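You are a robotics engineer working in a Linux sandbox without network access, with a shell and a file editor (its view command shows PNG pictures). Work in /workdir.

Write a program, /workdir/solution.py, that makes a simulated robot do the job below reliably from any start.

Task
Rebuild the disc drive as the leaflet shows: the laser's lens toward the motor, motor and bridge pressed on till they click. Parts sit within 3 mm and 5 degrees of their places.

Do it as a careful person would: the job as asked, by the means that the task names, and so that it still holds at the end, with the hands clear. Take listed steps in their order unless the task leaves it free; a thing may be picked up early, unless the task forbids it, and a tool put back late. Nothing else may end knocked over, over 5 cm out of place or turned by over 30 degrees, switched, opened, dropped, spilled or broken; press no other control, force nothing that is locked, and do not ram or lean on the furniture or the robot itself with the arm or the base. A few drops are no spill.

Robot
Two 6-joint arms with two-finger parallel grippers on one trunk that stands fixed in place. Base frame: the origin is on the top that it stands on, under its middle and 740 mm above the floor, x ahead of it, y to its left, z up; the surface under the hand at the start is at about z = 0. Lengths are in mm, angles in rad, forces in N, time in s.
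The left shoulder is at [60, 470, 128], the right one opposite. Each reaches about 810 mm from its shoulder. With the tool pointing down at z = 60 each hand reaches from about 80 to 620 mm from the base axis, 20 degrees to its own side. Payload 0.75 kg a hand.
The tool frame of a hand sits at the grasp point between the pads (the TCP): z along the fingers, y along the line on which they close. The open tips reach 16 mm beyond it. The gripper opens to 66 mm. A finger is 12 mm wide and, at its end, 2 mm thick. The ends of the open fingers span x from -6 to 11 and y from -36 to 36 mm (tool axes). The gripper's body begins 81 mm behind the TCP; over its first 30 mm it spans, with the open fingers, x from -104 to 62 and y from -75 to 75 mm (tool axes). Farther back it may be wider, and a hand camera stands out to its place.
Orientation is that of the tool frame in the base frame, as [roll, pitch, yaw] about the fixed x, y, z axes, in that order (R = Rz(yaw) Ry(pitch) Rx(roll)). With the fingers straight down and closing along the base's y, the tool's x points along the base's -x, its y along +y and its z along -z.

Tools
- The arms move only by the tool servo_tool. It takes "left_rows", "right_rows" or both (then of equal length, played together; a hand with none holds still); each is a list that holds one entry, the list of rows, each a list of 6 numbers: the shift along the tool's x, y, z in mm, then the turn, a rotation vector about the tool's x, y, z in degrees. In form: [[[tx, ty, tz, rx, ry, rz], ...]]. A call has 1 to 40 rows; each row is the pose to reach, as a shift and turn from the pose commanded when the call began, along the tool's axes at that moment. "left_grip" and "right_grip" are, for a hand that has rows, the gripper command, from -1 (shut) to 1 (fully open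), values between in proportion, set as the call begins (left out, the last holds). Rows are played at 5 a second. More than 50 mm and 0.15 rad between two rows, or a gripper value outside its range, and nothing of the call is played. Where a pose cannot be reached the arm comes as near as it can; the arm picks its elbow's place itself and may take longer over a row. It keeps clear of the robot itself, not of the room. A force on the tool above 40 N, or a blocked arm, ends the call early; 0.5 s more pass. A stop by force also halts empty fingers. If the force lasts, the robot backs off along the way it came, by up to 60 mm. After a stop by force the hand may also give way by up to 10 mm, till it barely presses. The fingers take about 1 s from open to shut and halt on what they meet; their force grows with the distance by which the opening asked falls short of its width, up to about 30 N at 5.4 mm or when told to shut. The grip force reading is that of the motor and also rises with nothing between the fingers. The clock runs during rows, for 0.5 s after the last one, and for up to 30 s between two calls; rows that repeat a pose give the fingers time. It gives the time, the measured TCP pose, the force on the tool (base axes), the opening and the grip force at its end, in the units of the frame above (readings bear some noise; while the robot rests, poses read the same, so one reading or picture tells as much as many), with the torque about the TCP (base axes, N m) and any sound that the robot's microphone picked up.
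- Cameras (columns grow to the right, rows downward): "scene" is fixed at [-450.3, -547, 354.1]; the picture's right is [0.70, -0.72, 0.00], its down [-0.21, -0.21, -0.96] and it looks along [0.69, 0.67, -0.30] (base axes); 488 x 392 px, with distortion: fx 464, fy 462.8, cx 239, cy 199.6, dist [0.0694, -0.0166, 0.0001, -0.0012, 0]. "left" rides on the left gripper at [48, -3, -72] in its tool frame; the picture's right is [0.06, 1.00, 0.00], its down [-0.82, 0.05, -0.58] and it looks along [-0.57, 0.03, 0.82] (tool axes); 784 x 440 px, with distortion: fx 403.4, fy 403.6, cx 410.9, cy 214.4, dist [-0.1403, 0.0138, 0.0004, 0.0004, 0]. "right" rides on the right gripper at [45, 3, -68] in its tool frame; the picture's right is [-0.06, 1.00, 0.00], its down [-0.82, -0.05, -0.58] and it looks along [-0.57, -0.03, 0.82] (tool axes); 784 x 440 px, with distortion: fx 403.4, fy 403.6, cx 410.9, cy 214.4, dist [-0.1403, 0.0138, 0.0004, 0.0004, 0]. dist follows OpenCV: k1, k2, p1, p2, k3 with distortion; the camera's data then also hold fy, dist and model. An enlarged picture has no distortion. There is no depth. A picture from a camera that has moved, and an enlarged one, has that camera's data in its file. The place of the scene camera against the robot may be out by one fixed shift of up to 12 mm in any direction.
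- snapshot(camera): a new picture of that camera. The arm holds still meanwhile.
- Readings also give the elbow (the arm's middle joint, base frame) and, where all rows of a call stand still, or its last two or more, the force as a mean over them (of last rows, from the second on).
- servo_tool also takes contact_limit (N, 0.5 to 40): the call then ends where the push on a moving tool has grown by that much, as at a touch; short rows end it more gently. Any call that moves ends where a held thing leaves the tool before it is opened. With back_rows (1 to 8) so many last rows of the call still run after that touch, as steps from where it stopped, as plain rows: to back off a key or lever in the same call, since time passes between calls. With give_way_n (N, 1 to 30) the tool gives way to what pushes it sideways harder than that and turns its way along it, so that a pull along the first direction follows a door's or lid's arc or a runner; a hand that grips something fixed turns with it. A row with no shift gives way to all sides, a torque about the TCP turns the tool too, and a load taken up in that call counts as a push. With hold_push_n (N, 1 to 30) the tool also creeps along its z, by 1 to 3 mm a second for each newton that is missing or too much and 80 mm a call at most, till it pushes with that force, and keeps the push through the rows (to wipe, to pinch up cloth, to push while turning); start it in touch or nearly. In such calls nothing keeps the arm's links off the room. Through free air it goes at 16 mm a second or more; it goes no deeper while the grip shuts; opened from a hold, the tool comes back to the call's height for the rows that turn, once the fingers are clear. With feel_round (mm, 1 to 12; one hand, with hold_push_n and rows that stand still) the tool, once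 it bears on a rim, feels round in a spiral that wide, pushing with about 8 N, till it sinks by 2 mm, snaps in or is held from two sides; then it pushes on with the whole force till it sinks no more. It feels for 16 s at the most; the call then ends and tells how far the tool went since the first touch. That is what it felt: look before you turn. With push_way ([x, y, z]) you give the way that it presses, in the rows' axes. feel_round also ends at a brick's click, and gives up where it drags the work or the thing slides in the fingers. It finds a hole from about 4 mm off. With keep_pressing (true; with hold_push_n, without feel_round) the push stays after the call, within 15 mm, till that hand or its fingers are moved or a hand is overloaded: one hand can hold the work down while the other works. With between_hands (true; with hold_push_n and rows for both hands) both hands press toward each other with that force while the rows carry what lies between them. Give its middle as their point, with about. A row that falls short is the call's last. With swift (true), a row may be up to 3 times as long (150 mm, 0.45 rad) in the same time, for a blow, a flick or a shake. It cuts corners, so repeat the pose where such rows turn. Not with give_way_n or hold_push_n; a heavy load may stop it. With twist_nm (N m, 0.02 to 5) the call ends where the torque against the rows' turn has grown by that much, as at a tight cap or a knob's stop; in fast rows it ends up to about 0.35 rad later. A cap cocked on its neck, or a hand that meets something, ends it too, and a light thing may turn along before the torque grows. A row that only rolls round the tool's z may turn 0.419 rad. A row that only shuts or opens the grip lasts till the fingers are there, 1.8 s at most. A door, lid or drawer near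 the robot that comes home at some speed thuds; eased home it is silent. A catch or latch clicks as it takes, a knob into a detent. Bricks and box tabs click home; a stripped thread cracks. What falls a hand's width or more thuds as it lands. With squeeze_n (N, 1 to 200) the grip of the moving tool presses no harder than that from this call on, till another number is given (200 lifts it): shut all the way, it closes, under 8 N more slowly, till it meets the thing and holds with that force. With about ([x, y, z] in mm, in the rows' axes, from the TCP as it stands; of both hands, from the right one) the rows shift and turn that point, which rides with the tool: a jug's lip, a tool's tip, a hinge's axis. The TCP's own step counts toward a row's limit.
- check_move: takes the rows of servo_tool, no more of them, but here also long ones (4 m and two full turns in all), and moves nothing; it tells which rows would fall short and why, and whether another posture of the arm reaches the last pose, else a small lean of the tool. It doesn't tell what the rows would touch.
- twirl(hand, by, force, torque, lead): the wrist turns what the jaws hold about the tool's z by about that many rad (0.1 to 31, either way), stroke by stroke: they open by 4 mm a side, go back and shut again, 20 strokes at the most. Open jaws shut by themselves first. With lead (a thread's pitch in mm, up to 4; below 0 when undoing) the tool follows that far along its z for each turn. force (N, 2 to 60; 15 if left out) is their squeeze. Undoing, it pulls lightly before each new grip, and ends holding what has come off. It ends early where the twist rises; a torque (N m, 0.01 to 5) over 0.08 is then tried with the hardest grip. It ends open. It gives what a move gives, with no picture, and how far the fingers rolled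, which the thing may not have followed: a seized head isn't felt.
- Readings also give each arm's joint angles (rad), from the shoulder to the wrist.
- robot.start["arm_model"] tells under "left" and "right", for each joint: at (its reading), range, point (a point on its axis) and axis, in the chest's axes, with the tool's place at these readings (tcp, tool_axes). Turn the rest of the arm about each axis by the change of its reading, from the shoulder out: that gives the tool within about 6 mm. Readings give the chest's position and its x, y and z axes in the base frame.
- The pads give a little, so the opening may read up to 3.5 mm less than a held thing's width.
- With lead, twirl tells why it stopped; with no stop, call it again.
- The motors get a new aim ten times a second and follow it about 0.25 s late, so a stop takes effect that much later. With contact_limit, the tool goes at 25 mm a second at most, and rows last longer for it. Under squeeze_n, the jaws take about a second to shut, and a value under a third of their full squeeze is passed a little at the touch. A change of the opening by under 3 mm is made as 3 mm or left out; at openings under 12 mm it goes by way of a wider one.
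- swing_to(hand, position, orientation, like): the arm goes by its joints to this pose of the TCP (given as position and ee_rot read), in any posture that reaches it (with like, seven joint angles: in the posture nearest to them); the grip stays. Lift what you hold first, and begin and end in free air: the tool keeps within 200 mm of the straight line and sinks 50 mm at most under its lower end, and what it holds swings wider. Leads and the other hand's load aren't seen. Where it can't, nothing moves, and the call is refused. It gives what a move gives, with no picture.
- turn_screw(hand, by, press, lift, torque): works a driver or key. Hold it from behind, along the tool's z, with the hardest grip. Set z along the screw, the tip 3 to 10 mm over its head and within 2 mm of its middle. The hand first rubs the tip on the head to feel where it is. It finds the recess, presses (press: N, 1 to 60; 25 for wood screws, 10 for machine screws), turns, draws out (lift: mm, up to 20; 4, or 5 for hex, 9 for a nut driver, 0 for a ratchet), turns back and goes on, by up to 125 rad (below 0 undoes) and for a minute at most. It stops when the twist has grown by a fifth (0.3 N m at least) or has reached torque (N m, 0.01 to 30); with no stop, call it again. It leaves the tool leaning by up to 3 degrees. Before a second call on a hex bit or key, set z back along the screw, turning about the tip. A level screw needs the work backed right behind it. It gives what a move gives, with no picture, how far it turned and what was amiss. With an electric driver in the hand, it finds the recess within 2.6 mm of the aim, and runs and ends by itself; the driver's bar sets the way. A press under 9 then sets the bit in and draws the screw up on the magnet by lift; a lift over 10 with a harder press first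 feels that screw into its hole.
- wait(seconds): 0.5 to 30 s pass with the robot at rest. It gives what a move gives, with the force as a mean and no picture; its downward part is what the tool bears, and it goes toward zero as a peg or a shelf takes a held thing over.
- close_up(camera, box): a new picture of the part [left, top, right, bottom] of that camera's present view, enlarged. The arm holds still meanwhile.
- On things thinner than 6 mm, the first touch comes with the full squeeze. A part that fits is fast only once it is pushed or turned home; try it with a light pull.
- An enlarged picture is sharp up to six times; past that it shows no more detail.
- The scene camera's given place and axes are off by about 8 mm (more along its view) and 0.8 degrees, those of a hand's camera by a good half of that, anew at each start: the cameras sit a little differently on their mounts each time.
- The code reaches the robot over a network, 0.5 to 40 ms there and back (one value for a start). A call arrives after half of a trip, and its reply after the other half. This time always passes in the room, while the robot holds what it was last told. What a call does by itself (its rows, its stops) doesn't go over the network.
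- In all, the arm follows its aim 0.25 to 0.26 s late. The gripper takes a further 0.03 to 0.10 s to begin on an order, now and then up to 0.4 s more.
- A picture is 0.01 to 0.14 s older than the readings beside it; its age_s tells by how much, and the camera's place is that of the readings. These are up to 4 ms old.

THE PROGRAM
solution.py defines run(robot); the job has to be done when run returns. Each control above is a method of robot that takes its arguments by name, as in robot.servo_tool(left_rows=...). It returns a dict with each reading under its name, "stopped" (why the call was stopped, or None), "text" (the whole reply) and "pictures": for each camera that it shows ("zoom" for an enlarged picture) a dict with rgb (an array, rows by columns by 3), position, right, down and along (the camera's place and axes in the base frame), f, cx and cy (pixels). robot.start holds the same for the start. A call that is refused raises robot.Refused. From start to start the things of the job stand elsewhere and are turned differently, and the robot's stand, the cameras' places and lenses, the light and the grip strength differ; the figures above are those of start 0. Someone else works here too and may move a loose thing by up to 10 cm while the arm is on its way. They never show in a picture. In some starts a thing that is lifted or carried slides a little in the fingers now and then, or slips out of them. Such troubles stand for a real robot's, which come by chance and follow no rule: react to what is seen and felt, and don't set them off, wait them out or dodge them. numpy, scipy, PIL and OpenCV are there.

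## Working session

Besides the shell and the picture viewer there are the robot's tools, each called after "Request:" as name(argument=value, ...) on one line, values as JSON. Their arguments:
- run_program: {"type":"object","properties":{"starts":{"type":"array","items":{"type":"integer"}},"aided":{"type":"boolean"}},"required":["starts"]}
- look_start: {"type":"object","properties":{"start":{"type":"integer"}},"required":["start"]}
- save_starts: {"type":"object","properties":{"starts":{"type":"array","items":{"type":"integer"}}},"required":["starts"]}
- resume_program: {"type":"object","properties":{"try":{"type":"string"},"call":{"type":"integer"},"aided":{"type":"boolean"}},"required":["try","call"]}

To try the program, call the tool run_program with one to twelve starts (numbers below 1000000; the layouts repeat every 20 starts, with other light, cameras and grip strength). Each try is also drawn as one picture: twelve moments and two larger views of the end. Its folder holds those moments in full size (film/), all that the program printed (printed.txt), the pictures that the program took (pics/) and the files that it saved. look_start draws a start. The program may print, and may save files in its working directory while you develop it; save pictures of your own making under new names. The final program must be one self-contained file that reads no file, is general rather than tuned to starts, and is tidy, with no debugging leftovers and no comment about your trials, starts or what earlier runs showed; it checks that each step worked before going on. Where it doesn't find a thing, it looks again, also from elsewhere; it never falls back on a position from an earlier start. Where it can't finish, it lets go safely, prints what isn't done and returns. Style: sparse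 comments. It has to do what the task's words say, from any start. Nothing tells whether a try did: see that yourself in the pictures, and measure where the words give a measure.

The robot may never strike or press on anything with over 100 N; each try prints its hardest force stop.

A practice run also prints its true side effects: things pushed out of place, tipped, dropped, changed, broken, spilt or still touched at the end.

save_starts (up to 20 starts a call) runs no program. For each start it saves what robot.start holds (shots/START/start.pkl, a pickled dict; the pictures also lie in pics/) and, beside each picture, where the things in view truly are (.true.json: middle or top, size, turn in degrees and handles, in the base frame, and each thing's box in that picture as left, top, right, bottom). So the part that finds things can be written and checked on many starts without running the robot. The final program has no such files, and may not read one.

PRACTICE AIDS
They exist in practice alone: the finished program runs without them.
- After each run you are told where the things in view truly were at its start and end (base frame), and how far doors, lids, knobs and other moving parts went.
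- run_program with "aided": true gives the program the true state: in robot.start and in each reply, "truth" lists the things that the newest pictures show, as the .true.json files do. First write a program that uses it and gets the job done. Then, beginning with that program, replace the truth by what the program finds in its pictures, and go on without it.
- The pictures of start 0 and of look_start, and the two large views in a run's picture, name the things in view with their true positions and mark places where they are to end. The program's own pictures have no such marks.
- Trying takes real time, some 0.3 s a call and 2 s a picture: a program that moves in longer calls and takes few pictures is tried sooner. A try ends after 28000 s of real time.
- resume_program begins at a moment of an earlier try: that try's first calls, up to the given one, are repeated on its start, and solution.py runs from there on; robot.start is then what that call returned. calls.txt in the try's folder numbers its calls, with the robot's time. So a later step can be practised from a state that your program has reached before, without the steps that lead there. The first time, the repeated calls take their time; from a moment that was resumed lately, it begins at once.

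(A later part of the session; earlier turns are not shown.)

View /workdir/view/a.png

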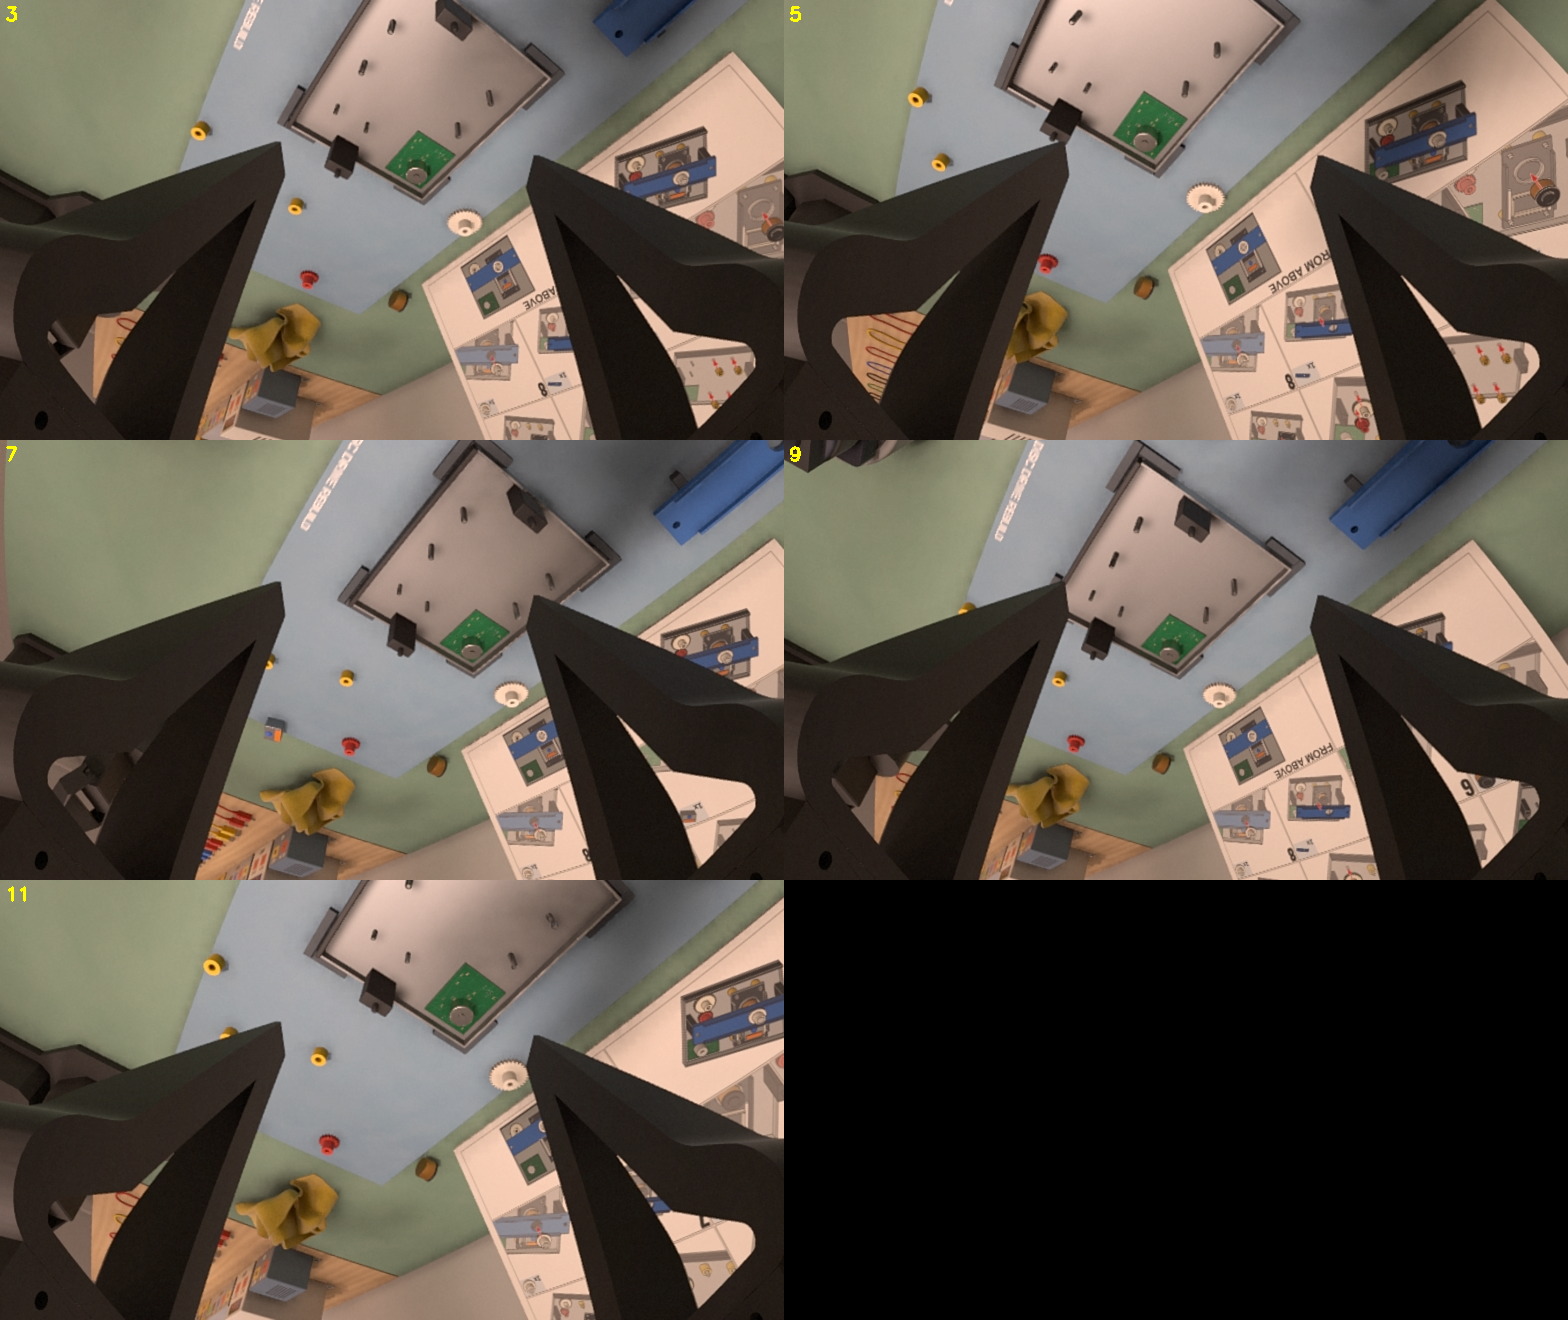

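```bash
cd /workdir && wc -l src/*.py && cat b.sh && cat src/a_vision.py
```

```text
   473 src/a_vision.py
   112 src/b_parts.py
   225 src/c_arm.py
   246 src/d_hand.py
   246 src/e_world.py
   297 src/f_plan.py
   467 src/g_job.py
  2066 total
#!/bin/sh
cd /workdir && python3 dev/build.py $1 src/a_vision.py src/b_parts.py src/c_arm.py src/d_hand.py src/e_world.py src/f_plan.py src/g_job.py
import re
from copy import copy
from itertools import islice

import cv2
import numpy as np
from scipy.spatial.transform import Rotation

UP = np.array([0.0, 0.0, 1.0])


# ---------------------------------------------------------------- poses

def pose(R=None, p=(0, 0, 0)):
    T = np.eye(4)
    if R is not None:
        T[:3, :3] = R
    T[:3, 3] = p
    return T


def inv(T):
    return pose(T[:3, :3].T, -T[:3, :3].T @ T[:3, 3])


def rot(vector):
    return cv2.Rodrigues(np.asarray(vector, float))[0]


def rotvec(R):
    v = np.array([R[2, 1] - R[1, 2], R[0, 2] - R[2, 0], R[1, 0] - R[0, 1]]) / 2
    sine = np.sqrt(v @ v)
    return v * np.arctan2(sine, (R[0, 0] + R[1, 1] + R[2, 2] - 1) / 2) / (sine + 1e-15)


def spin(degrees):
    return rot(UP * np.radians(degrees))


def onto(a, b):
    """The least rotation that takes direction a to direction b."""
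    axis = np.cross(a, b)
    return rot(unit(axis) * np.arctan2(np.linalg.norm(axis), a @ b))


def apply(T, P):
    return np.asarray(P, float) @ T[:3, :3].T + T[:3, 3]


def unit(v):
    return v / (np.linalg.norm(v, axis=-1, keepdims=True) + 1e-12)


def moved(T, x):
    """T shifted by x[:3] and turned by x[3:] about its own origin, in the outer axes."""
    return pose(rot(x[3:]) @ T[:3, :3], T[:3, 3] + x[:3])


def raised(T, dz):
    return pose(T[:3, :3], T[:3, 3] + dz * UP)


def tilt(T):
    return np.degrees(np.arccos(np.clip(T[2, 2], -1, 1)))


def gap(A, B):
    """The x for which moved(B, x) is A."""
    return np.r_[A[:3, 3] - B[:3, 3], rotvec(A[:3, :3] @ B[:3, :3].T)]


def jacobian(f, x, h=1e-4):
    y = f(x)
    return np.array([(f(x + h * e) - y) / h for e in np.eye(len(x))]).T


# ---------------------------------------------------------------- colours

BOARD, TABLE, WHITE, GREY, DARK, YELLOW, BRASS, ORANGE, RED, BLUE, GREEN = range(11)

# Mean and spread of log(R/G), log(B/G) and of the log brightness against the board's.
HUES = np.array([
    [-0.21, 0.13, -0.10, 0.06, 0.06, 0.45], [-0.22, -0.15, -0.55, 0.06, 0.07, 0.45],
    [0.01, -0.04, 0.20, 0.06, 0.08, 0.28], [-0.01, 0.00, -0.50, 0.06, 0.07, 0.30],
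    [-0.02, 0.00, -1.45, 0.08, 0.09, 0.45], [0.19, -1.25, -0.10, 0.09, 0.35, 0.45],
    [0.17, -0.55, -0.85, 0.12, 0.22, 0.45], [0.65, -1.10, 0.10, 0.18, 0.38, 0.40],
    [0.95, -0.08, -0.30, 0.30, 0.14, 0.50], [-0.55, 0.52, -0.10, 0.20, 0.14, 0.50],
    [-0.85, -0.45, -0.60, 0.22, 0.12, 0.50]], np.float32)

# What a paint may also look like in shade or glare.
LOOKS = np.eye(len(HUES), dtype=np.float32)
LOOKS[WHITE, GREY] = 0.6
LOOKS[GREY, [WHITE, DARK]] = 0.7, 0.8
LOOKS[DARK, GREY] = 0.6
LOOKS[YELLOW, BRASS] = 0.5
LOOKS[BRASS, [YELLOW, ORANGE, DARK]] = 0.6, 0.5, 0.4


def chroma(rgb):
    v = np.log(rgb.astype(np.float32) + 6)
    return np.stack([v[..., 0] - v[..., 1], v[..., 2] - v[..., 1], v.max(-1)], -1)


# ---------------------------------------------------------------- shapes

class Shape:
    """Solids, and the edges that they show.

    solids: boxes (x0, x1, y0, y1, z0, z1, paint) and upright cylinders (x, y, radius, z0, z1, paint);
    blanks: solids whose edges are not used; rings: level circles (x, y, radius, z); lines: pairs of points;
    bores: upright holes (x, y, radius, z0, z1) right through it; stress: how much more the rings and lines count.
    """

    def __init__(self, solids=(), blanks=(), rings=(), lines=(), step=2.0, bores=(), stress=1):
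        boxes, rounds = ([s for s in list(solids) + list(blanks) if len(s) == n] for n in (7, 6))
        self.boxes = np.array(boxes, float).reshape(-1, 7)[:, :6]
        self.rounds = np.array(rounds, float).reshape(-1, 6)[:, :5]
        self.paint = np.array([s[-1] for s in boxes + rounds], int)
        self.drums = [s[:5] for s in solids if len(s) == 6]
        self.step, self.bores = step, bores
        self.parts = []
        axes = np.eye(3)
        for ends in [np.reshape(s[:6], (3, 2)).astype(float) for s in solids if len(s) == 7]:
            for k in range(3):
                i, j = (k + 1) % 3, (k + 2) % 3
                for a in (0, 1):
                    for b in (0, 1):
                        p = axes[i] * ends[i, a] + axes[j] * ends[j, b]
                        self._line(p + axes[k] * ends[k, 0], p + axes[k] * ends[k, 1],
                                   axes[i] * (2 * a - 1), axes[j] * (2 * b - 1))
        for x, y, r, z0, z1 in self.drums:
            self._circle(x, y, r, z1, UP, True)
            self._circle(x, y, r, z0, -UP, True)
        for x, y, r, z0, z1 in bores:
            self._circle(x, y, r, z1, UP, False)
            self._circle(x, y, r, z0, UP, False)
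        self.step /= stress
        for x, y, r, z in rings:
            self._circle(x, y, r, z, UP if z > 0 else -UP, False)
        for a, b in lines:
            self._line(np.array(a, float), np.array(b, float), UP, -UP)
        self.points, self.tangents, self.face_a, self.face_b = [np.vstack(c) for c in zip(*self.parts)]
        cloud = [self.points]
        for x, y, r, z0, z1 in self.rounds:
            t = np.linspace(0, 2 * np.pi, int(2 * r) + 6, endpoint=False)
            cloud += [np.c_[x + r * np.cos(t), y + r * np.sin(t), z + 0 * t] for z in np.linspace(z0, z1, int((z1 - z0) / 4) + 2)]
            cloud += [np.c_[x + k * np.cos(t), y + k * np.sin(t), z1 + 0 * t] for k in np.arange(r - 3, 6, -3)]
        self.cloud = np.vstack(cloud)
        self.centre = (self.cloud.min(0) + self.cloud.max(0)) / 2
        self.radius = np.linalg.norm(self.cloud - self.centre, axis=1).max()

    def _spread(self, length, least=1):
        n = max(least, int(length / self.step + 0.37))
        return ((np.arange(n) + 0.5) / n)[:, None]

    def _line(self, a, b, face_a, face_b):
        length = np.linalg.norm(b - a)
        if length > 1.3 * self.step:
            P = a + self._spread(length) * (b - a)
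            self.parts.append([P] + [np.tile(v, (len(P), 1)) for v in (unit(b - a), face_a, face_b)])

    def _circle(self, x, y, r, z, face, solid):
        t = 2 * np.pi * self._spread(2 * np.pi * r, 8)
        out = np.hstack([np.cos(t), np.sin(t), 0 * t])
        flat = np.tile(face, (len(t), 1))
        self.parts.append([[x, y, z] + r * out, np.cross(UP, out), flat, out if solid else flat])

    def edges(self, eye):
        """Edge points, their directions, and which of them face the eye."""
        P, D = [self.points], [self.tangents]
        to_eye = unit(eye - self.points)
        facing = [np.maximum((to_eye * self.face_a).sum(1), (to_eye * self.face_b).sum(1)) > 0.03]
        for x, y, r, z0, z1 in self.drums:
            d = eye[:2] - [x, y]
            half = np.arccos(min(1.0, r / (np.hypot(*d) + 1e-9)))
            z = z0 + self._spread(z1 - z0) * (z1 - z0)
            steep = np.hypot(*d) > r + 0.15 * abs(eye[2] - z1) and z1 - z0 > self.step
            for a in np.arctan2(d[1], d[0]) + np.array([-half, half]):
                P.append([x + r * np.cos(a), y + r * np.sin(a), 0] + z * UP)
                D.append(np.tile(UP, (len(z), 1)))
                facing.append(np.full(len(z), steep))
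        return np.vstack(P), np.vstack(D), np.concatenate(facing)

    def _entries(self, P, d, grow=0.0):
        """For each ray P + t d and each solid, grown by so much, the first t >= 0 inside it, or infinity."""
        P, d = P.reshape(-1, 1, 3), d.reshape(-1, 1, 3)
        d = np.where(np.abs(d) < 1e-6, 1e-6, d)
        a = (self.boxes[:, 0::2] - grow - P) / d
        b = (self.boxes[:, 1::2] + grow - P) / d
        near, far = np.minimum(a, b).max(2), np.maximum(a, b).min(2)
        o = P[..., :2] - self.rounds[:, :2]
        a, b = (d[..., :2] ** 2).sum(2), (o * d[..., :2]).sum(2)
        half = np.sqrt(np.maximum(b * b - a * ((o * o).sum(2) - (self.rounds[:, 2] + grow) ** 2), 0))
        u = (self.rounds[:, 3] - grow - P[..., 2]) / d[..., 2]
        v = (self.rounds[:, 4] + grow - P[..., 2]) / d[..., 2]
        near = np.maximum(np.hstack([near, np.maximum((-b - half) / a, np.minimum(u, v))]), 0)
        far = np.hstack([far, np.minimum((-b + half) / a, np.maximum(u, v))])
        return np.where(near < far, near, np.inf)

    def hides(self, P, eye, grow=-0.08):
        hidden = (self._entries(P, eye - P, grow) < 1).any(1)
        for x, y, r, z0, z1 in self.bores:
            rims = [P + (eye - P) * np.maximum((z - P[:, 2:]) / (eye[2] - P[:, 2:]), 0) for z in (z0, z1)]
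            low, high = (np.hypot(*(rim[:, :2] - [x, y]).T) for rim in rims)
            hidden &= (low > r + 0.05 - max(grow, 0)) | (high > r - 0.6 - grow) | (eye[2] < z1)
        return hidden

    def cast(self, P, d):
        """The paint that each ray meets first (or -1), and how far along."""
        t = self._entries(P, d)
        return np.where(np.isfinite(t).any(1), self.paint[t.argmin(1)], -1), t.min(1)


# ---------------------------------------------------------------- pictures

class Picture:
    def __init__(self, data):
        self.rgb = np.ascontiguousarray(data["rgb"])
        self.height, self.width = self.rgb.shape[:2]
        self.f = float(data["f"])
        self.K = np.array([[self.f, 0, data["cx"]], [0, data.get("fy", self.f), data["cy"]], [0, 0, 1]])
        self.dist = np.array(data.get("dist", np.zeros(5)), float)
        axes = np.array([data["right"], data["down"], data["along"]], float).T
        self.given = pose(Rotation.from_matrix(axes).as_matrix(), data["position"])
        self.covered = np.zeros((self.height, self.width), bool)
        self.tone = cv2.GaussianBlur(np.sqrt(self.rgb.astype(np.float32) + 20) * 20, (0, 0), 0.7)
        soft = cv2.GaussianBlur(self.tone, (0, 0), 0.6)
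        gx, gy = (cv2.Sobel(soft, cv2.CV_32F, *d) / 8 for d in ((1, 0), (0, 1)))
        self.slopes = np.dstack([(gx * gx).sum(2), (gx * gy).sum(2), (gy * gy).sum(2)])
        self.cast = np.float32([0, 0, 5.2])

    def project(self, P):
        z = np.maximum(P[..., 2], 1.0)
        x, y = P[..., 0] / z, P[..., 1] / z
        k1, k2, p1, p2 = self.dist[:4]
        r2 = x * x + y * y
        g = 1 + k1 * np.minimum(r2, 2.5) + k2 * np.minimum(r2, 2.5) ** 2
        u = x * g + 2 * p1 * x * y + p2 * (r2 + 2 * x * x)
        v = y * g + p1 * (r2 + 2 * y * y) + 2 * p2 * x * y
        return np.stack([u * self.K[0, 0] + self.K[0, 2], v * self.K[1, 1] + self.K[1, 2]], -1)

    def rays(self, uv):
        uv = np.asarray(uv, float).reshape(-1, 1, 2)
        xy = cv2.undistortPointsIter(uv, self.K, self.dist, None, None, (cv2.TERM_CRITERIA_COUNT, 12, 0))[:, 0]
        return np.c_[xy, np.ones(len(xy))]

    def shows(self, P, margin=3):
        """Which points (camera frame) lie in the picture and not behind the fingers."""
        uv = self.project(P)
        ok = (P[:, 2] > 20) & (uv > margin).all(1) & (uv < [self.width - 1 - margin, self.height - 1 - margin]).all(1)
        u, v = np.round(uv[ok]).astype(int).T
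        ok[ok] = ~self.covered[v, u]
        return ok

    def sample(self, image, uv):
        uv = uv.astype(np.float32)
        return cv2.remap(image, uv[..., 0], uv[..., 1], cv2.INTER_LINEAR, borderMode=cv2.BORDER_REPLICATE)

    def balance(self, cast):
        """Takes the colour cast and the exposure from the board and the table."""
        F = chroma(cv2.blur(self.rgb, (3, 3))[::5, ::5][~self.covered[::5, ::5]])
        self.cast = cast
        for width in (0.11, 0.06):
            offsets = [F - HUES[k, :3] - [0, 0, 0.1] for k in (BOARD, TABLE)]
            near = np.vstack([o[(np.hypot(*(o - self.cast)[:, :2].T) < width) & (o[:, 2] > 4.3)] for o in offsets])
            if len(near) > 300:
                self.cast = np.median(near, axis=0).astype(np.float32)

    def paints(self, P):
        """How well the picture shows each paint at a grid of points (camera frame)."""
        F = chroma(self.sample(self.rgb, self.project(P))) - self.cast
        p = (1 + (((F[..., None, :] - HUES[:, :3]) / HUES[:, 3:]) ** 2).sum(-1) / 6) ** -4.5
        p /= p.sum(-1, keepdims=True)
        return p @ LOOKS.T * self.shows(P.reshape(-1, 3), 1).reshape(*P.shape[:2], 1)


def edgeness(S, nx, ny):
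    """How plainly the structure tensors show an edge with this normal."""
    across = S[..., 0] * nx * nx + 2 * S[..., 1] * nx * ny + S[..., 2] * ny * ny
    total = S[..., 0] + S[..., 2] + 1e-3
    return across / (total + 50) * (across / total) ** 3


class Outline:
    """The edges of a shape that a picture should show, with the shape at T in the camera frame."""

    def __init__(self, picture, shape, T, others=(), whole=False):
        self.picture = picture
        eye = inv(T)[:3, 3]
        P, D, ok = shape.edges(eye)
        C = apply(T, P)
        ok &= picture.shows(C) | whole
        ok &= np.abs((D * unit(eye - P)).sum(1)) < 0.97
        ok[ok] = ~shape.hides(P[ok], eye)
        for other, at, grow in others:
            back = inv(at)
            ok[ok] = ~other.hides(apply(back, C[ok]), back[:3, 3], grow)
        self.P, self.D = P[ok], D[ok]

    def drawn(self, T):
        """Pixel places and unit normals."""
        uv = self.picture.project(apply(T, self.P))
        along = unit(self.picture.project(apply(T, self.P + 0.1 * self.D)) - uv)
        return uv, along[:, ::-1] * [-1, 1]

    def seek(self, T, reach, keep=4):
        """Finds the strongest image edges within reach (pixels) across each edge point."""
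        pic = self.picture
        uv, normal = self.drawn(T)
        along = normal[:, ::-1] * [-1, 1]
        s = np.arange(-reach - 1.5, reach + 1.6, 0.5)
        line = uv[:, None] + s[None, :, None] * normal[:, None]
        tone = sum(pic.sample(pic.tone, line + k * along[:, None]) for k in (-1.6, 0, 1.6)) / 3
        g = np.linalg.norm(tone[:, 3:] - tone[:, :-3], axis=2) / 1.5
        s = (s[3:] + s[:-3]) / 2
        a, b, c = g[:, :-2], g[:, 1:-1], g[:, 2:]
        strength = np.where((b > a) & (b >= c), b, 0)
        at = s[1:-1] + 0.25 * (a - c) / np.minimum(a - 2 * b + c, -1e-6)
        best = np.argsort(-strength, axis=1)[:, :keep]
        strength, at = np.take_along_axis(strength, best, 1), np.take_along_axis(at, best, 1)
        at = np.where(strength > 0, at, 0)
        self.weight = np.clip((strength - 3.0) / 7.0, 0, 1)
        found = uv[:, None] + at[..., None] * normal[:, None]
        self.found = pic.rays(found).reshape(len(uv), -1, 3)[..., :2]
        C = apply(T, self.P)
        D = self.D @ T[:3, :3].T
        flat = unit(D[:, :2] - C[:, :2] / C[:, 2:] * D[:, 2:])
        self.normal = flat[:, ::-1] * [-1, 1]

    def misfit(self, T, scale):
        """Residuals (pixels), weights and the Jacobian against moved(T, x)."""
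        C = apply(T, self.P)
        xy = C[:, :2] / C[:, 2:]
        f = self.picture.f
        r = f * ((xy[:, None] - self.found) * self.normal[:, None]).sum(2)
        w = self.weight * np.maximum(1 - (r / scale) ** 2, 0) ** 2
        pick = np.argmax(w, axis=1)[:, None]
        r, w = np.take_along_axis(r, pick, 1)[:, 0], np.take_along_axis(w, pick, 1)[:, 0]
        J = f * np.c_[self.normal, -(self.normal * xy).sum(1)] / C[:, 2:]
        return r, w, np.hstack([J, np.cross(C - T[:3, 3], J)])

    def slide(self, T, reach, count=3):
        """The best few shifts (pixels) of the whole outline, with their scores."""
        uv, n = self.drawn(T)
        uv, n = uv[::1 + len(uv) // 350], n[::1 + len(n) // 350]
        stride = 1.0 if reach < 25 else 2.0
        s = np.arange(-reach, reach + 0.1, stride)
        shifts = np.stack(np.meshgrid(s, s), -1).reshape(-1, 2)
        S = self.picture.sample(self.picture.slopes, uv[:, None] + shifts[None])
        score = edgeness(S, np.float32(n[:, :1]), np.float32(n[:, 1:])).mean(0).reshape(len(s), len(s))
        peaks = np.flatnonzero(score >= cv2.dilate(score, np.ones((3, 3), np.uint8)))
        peaks = peaks[np.argsort(-score.ravel()[peaks])[:count]]
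        return [(shifts[k], score.ravel()[k]) for k in peaks]


class Fit:
    """score: the share of the edges that were found; merit also weighs how telling they are, and the guess."""

    def __init__(self, T, score, merit, count, information):
        self.T, self.score, self.merit, self.count, self.information = T, score, merit, count, information


NO_FIT = Fit(np.eye(4), 0.0, -1.0, 0, np.zeros((6, 6)))


def fittest(fits):
    return max(fits, key=lambda fit: fit.merit, default=NO_FIT)


def belief(shift, turn):
    """Information matrix for a doubt of so many mm and degrees."""
    return np.diag(1 / np.r_[np.broadcast_to(shift, 3), np.radians(np.broadcast_to(turn, 3))] ** 2)


def turned(information, R):
    both = np.kron(np.eye(2), R[:3, :3])
    return both @ information @ both.T


def match(picture, shape, poses, reach):
    """Slides each pose (camera frame) across the line of sight to where the colours fit best.
    Gives (score, pose) pairs, the best first."""
    step = min(shape.radius / 9, 4.0)
    centre = apply(poses[0], shape.centre)
    u = unit(np.cross([0, 1, 0], centre))
    v = unit(np.cross(centre, u))
    inner, extra = int(shape.radius / step + 3.5), int(np.ceil(reach / step))
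    s = np.arange(-inner - extra, inner + extra + 1) * step
    grid = centre + s[None, :, None] * u + s[:, None, None] * v
    paints = np.unique(shape.paint)
    seen = np.ascontiguousarray(picture.paints(grid)[..., paints], np.float32)
    window = grid[extra:len(s) - extra, extra:len(s) - extra]
    found = []
    for T in poses:
        shift = apply(T, shape.centre) - centre
        paint = shape.cast(inv(T)[:3, 3], (window + shift) @ T[:3, :3])[0].reshape(window.shape[:2])
        rim = (cv2.dilate(np.uint8(paint >= 0), np.ones((5, 5))) > 0) & (paint < 0)
        masks = paint[..., None] == paints
        area = masks.sum((0, 1))
        share = np.sqrt(area) / (np.sqrt(area).sum() + 1e-9)
        kernel = share * (masks / np.maximum(area, 1) - rim[..., None] / max(rim.sum(), 1))
        _, score, _, (i, j) = cv2.minMaxLoc(cv2.matchTemplate(seen, np.float32(kernel), cv2.TM_CCORR))
        found.append((score, pose(T[:3, :3], T[:3, 3] - shift + step * ((i - extra) * u + (j - extra) * v))))
    return sorted(found, key=lambda pair: -pair[0])


def sweep(picture, shape, poses, reach):
    """Like match, but goes by the edges."""
    centre = apply(poses[0], shape.centre)
    middle, scale = picture.project(centre), centre[2] / picture.f
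    cell = max(shape.radius / 46 / scale, 1.0)
    extra, half = int(reach / scale / cell), int((1.5 * shape.radius + reach) / scale / cell)
    s = cell * np.arange(-half, half + 1)
    u, v = np.meshgrid(np.float32(middle[0] + s), np.float32(middle[1] + s))
    maps = []
    for a in np.arange(12) * np.pi / 12:
        edges = edgeness(picture.slopes, *np.float32([np.cos(a), np.sin(a)])) * ~picture.covered
        edges = cv2.GaussianBlur(cv2.dilate(edges, np.ones((int(cell + 0.5) * 2 + 1,) * 2)), (0, 0), 0.75 * cell)
        maps.append(cv2.remap(edges, u, v, cv2.INTER_LINEAR))
    found = []
    for T in poses:
        uv, n = (a[::1 + len(a) // 200] for a in Outline(picture, shape, T, whole=True).drawn(T))
        cells = np.clip(np.int32((uv - middle) / cell + half + 0.5), extra, 2 * half - extra)
        ways = np.int32(np.round(np.arctan2(n[:, 1], n[:, 0]) * 12 / np.pi)) % 12
        scores = sum(maps[k][j - extra:j + extra + 1, i - extra:i + extra + 1] for (i, j), k in zip(cells, ways))
        _, score, _, place = cv2.minMaxLoc(scores / len(ways))
        ray = picture.rays(middle + cell * (np.array(place) - extra))[0]
        found.append((score, moved(T, np.r_[ray * centre[2] - centre, 0, 0, 0])))
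    return sorted(found, key=lambda pair: -pair[0])


def refine(picture, shape, T, guess, prior, others=(), scales=(5, 3, 1.8)):
    """Pulls the shape's pose onto the picture's edges; prior is the information in the guess."""
    for scale in scales:
        outline = Outline(picture, shape, T, others)
        if len(outline.P) < 12:
            return NO_FIT
        outline.seek(T, scale + 2)
        noise = max(1.0, len(outline.P) / 150) * (scale / 3) ** 2
        for _ in range(5):
            r, w, J = outline.misfit(T, scale)
            H = J.T @ (J * w[:, None]) / noise
            T = moved(T, -np.linalg.solve(H + prior, J.T @ (w * r) / noise + prior @ gap(T, guess)))
    r, w, J = outline.misfit(T, scales[-1])
    leverage = (J * np.linalg.solve(J.T @ J / noise + prior, J.T).T).sum(1)
    strayed = gap(T, guess) @ prior @ gap(T, guess)
    return Fit(T, float(w.mean()), (w.mean() + np.average(w, weights=leverage)) / 2 - 0.004 * min(strayed, 25), len(w), H)


def locate(picture, shape, guess, prior, reach=12, others=(), tries=3, depths=(0,)):
    """Like refine, for a guess that may be off by reach pixels, and by these depths along the line of sight."""
    fits = []
    for depth in depths:
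        start = moved(guess, np.r_[depth * unit(apply(guess, shape.centre)), 0, 0, 0])
        outline = Outline(picture, shape, start, others)
        if len(outline.P) < 12:
            continue
        scale = np.median(apply(start, outline.P)[:, 2]) / picture.f
        for shift, _ in outline.slide(start, reach, tries):
            fits.append(refine(picture, shape, moved(start, np.r_[shift * scale, 0, 0, 0, 0]), guess, prior, others))
    return fittest(fits)


def shake(picture, shape, T, others, rounds):
    """Jolts a fit about and lets it settle again, to get it out of a false match."""
    loose, best, random = belief(30, 8), NO_FIT, np.random.default_rng(rounds)
    for k in range(rounds):
        best = fittest([best, refine(picture, shape, T, T, loose, others, (14, 9, 5, 3, 1.8))])
        if best is NO_FIT:
            break
        spread = np.linalg.cholesky(np.linalg.inv(best.information / 150 + loose))
        T = moved(best.T, spread @ random.normal(0, 1 + k % 2, 6))
    return best
```

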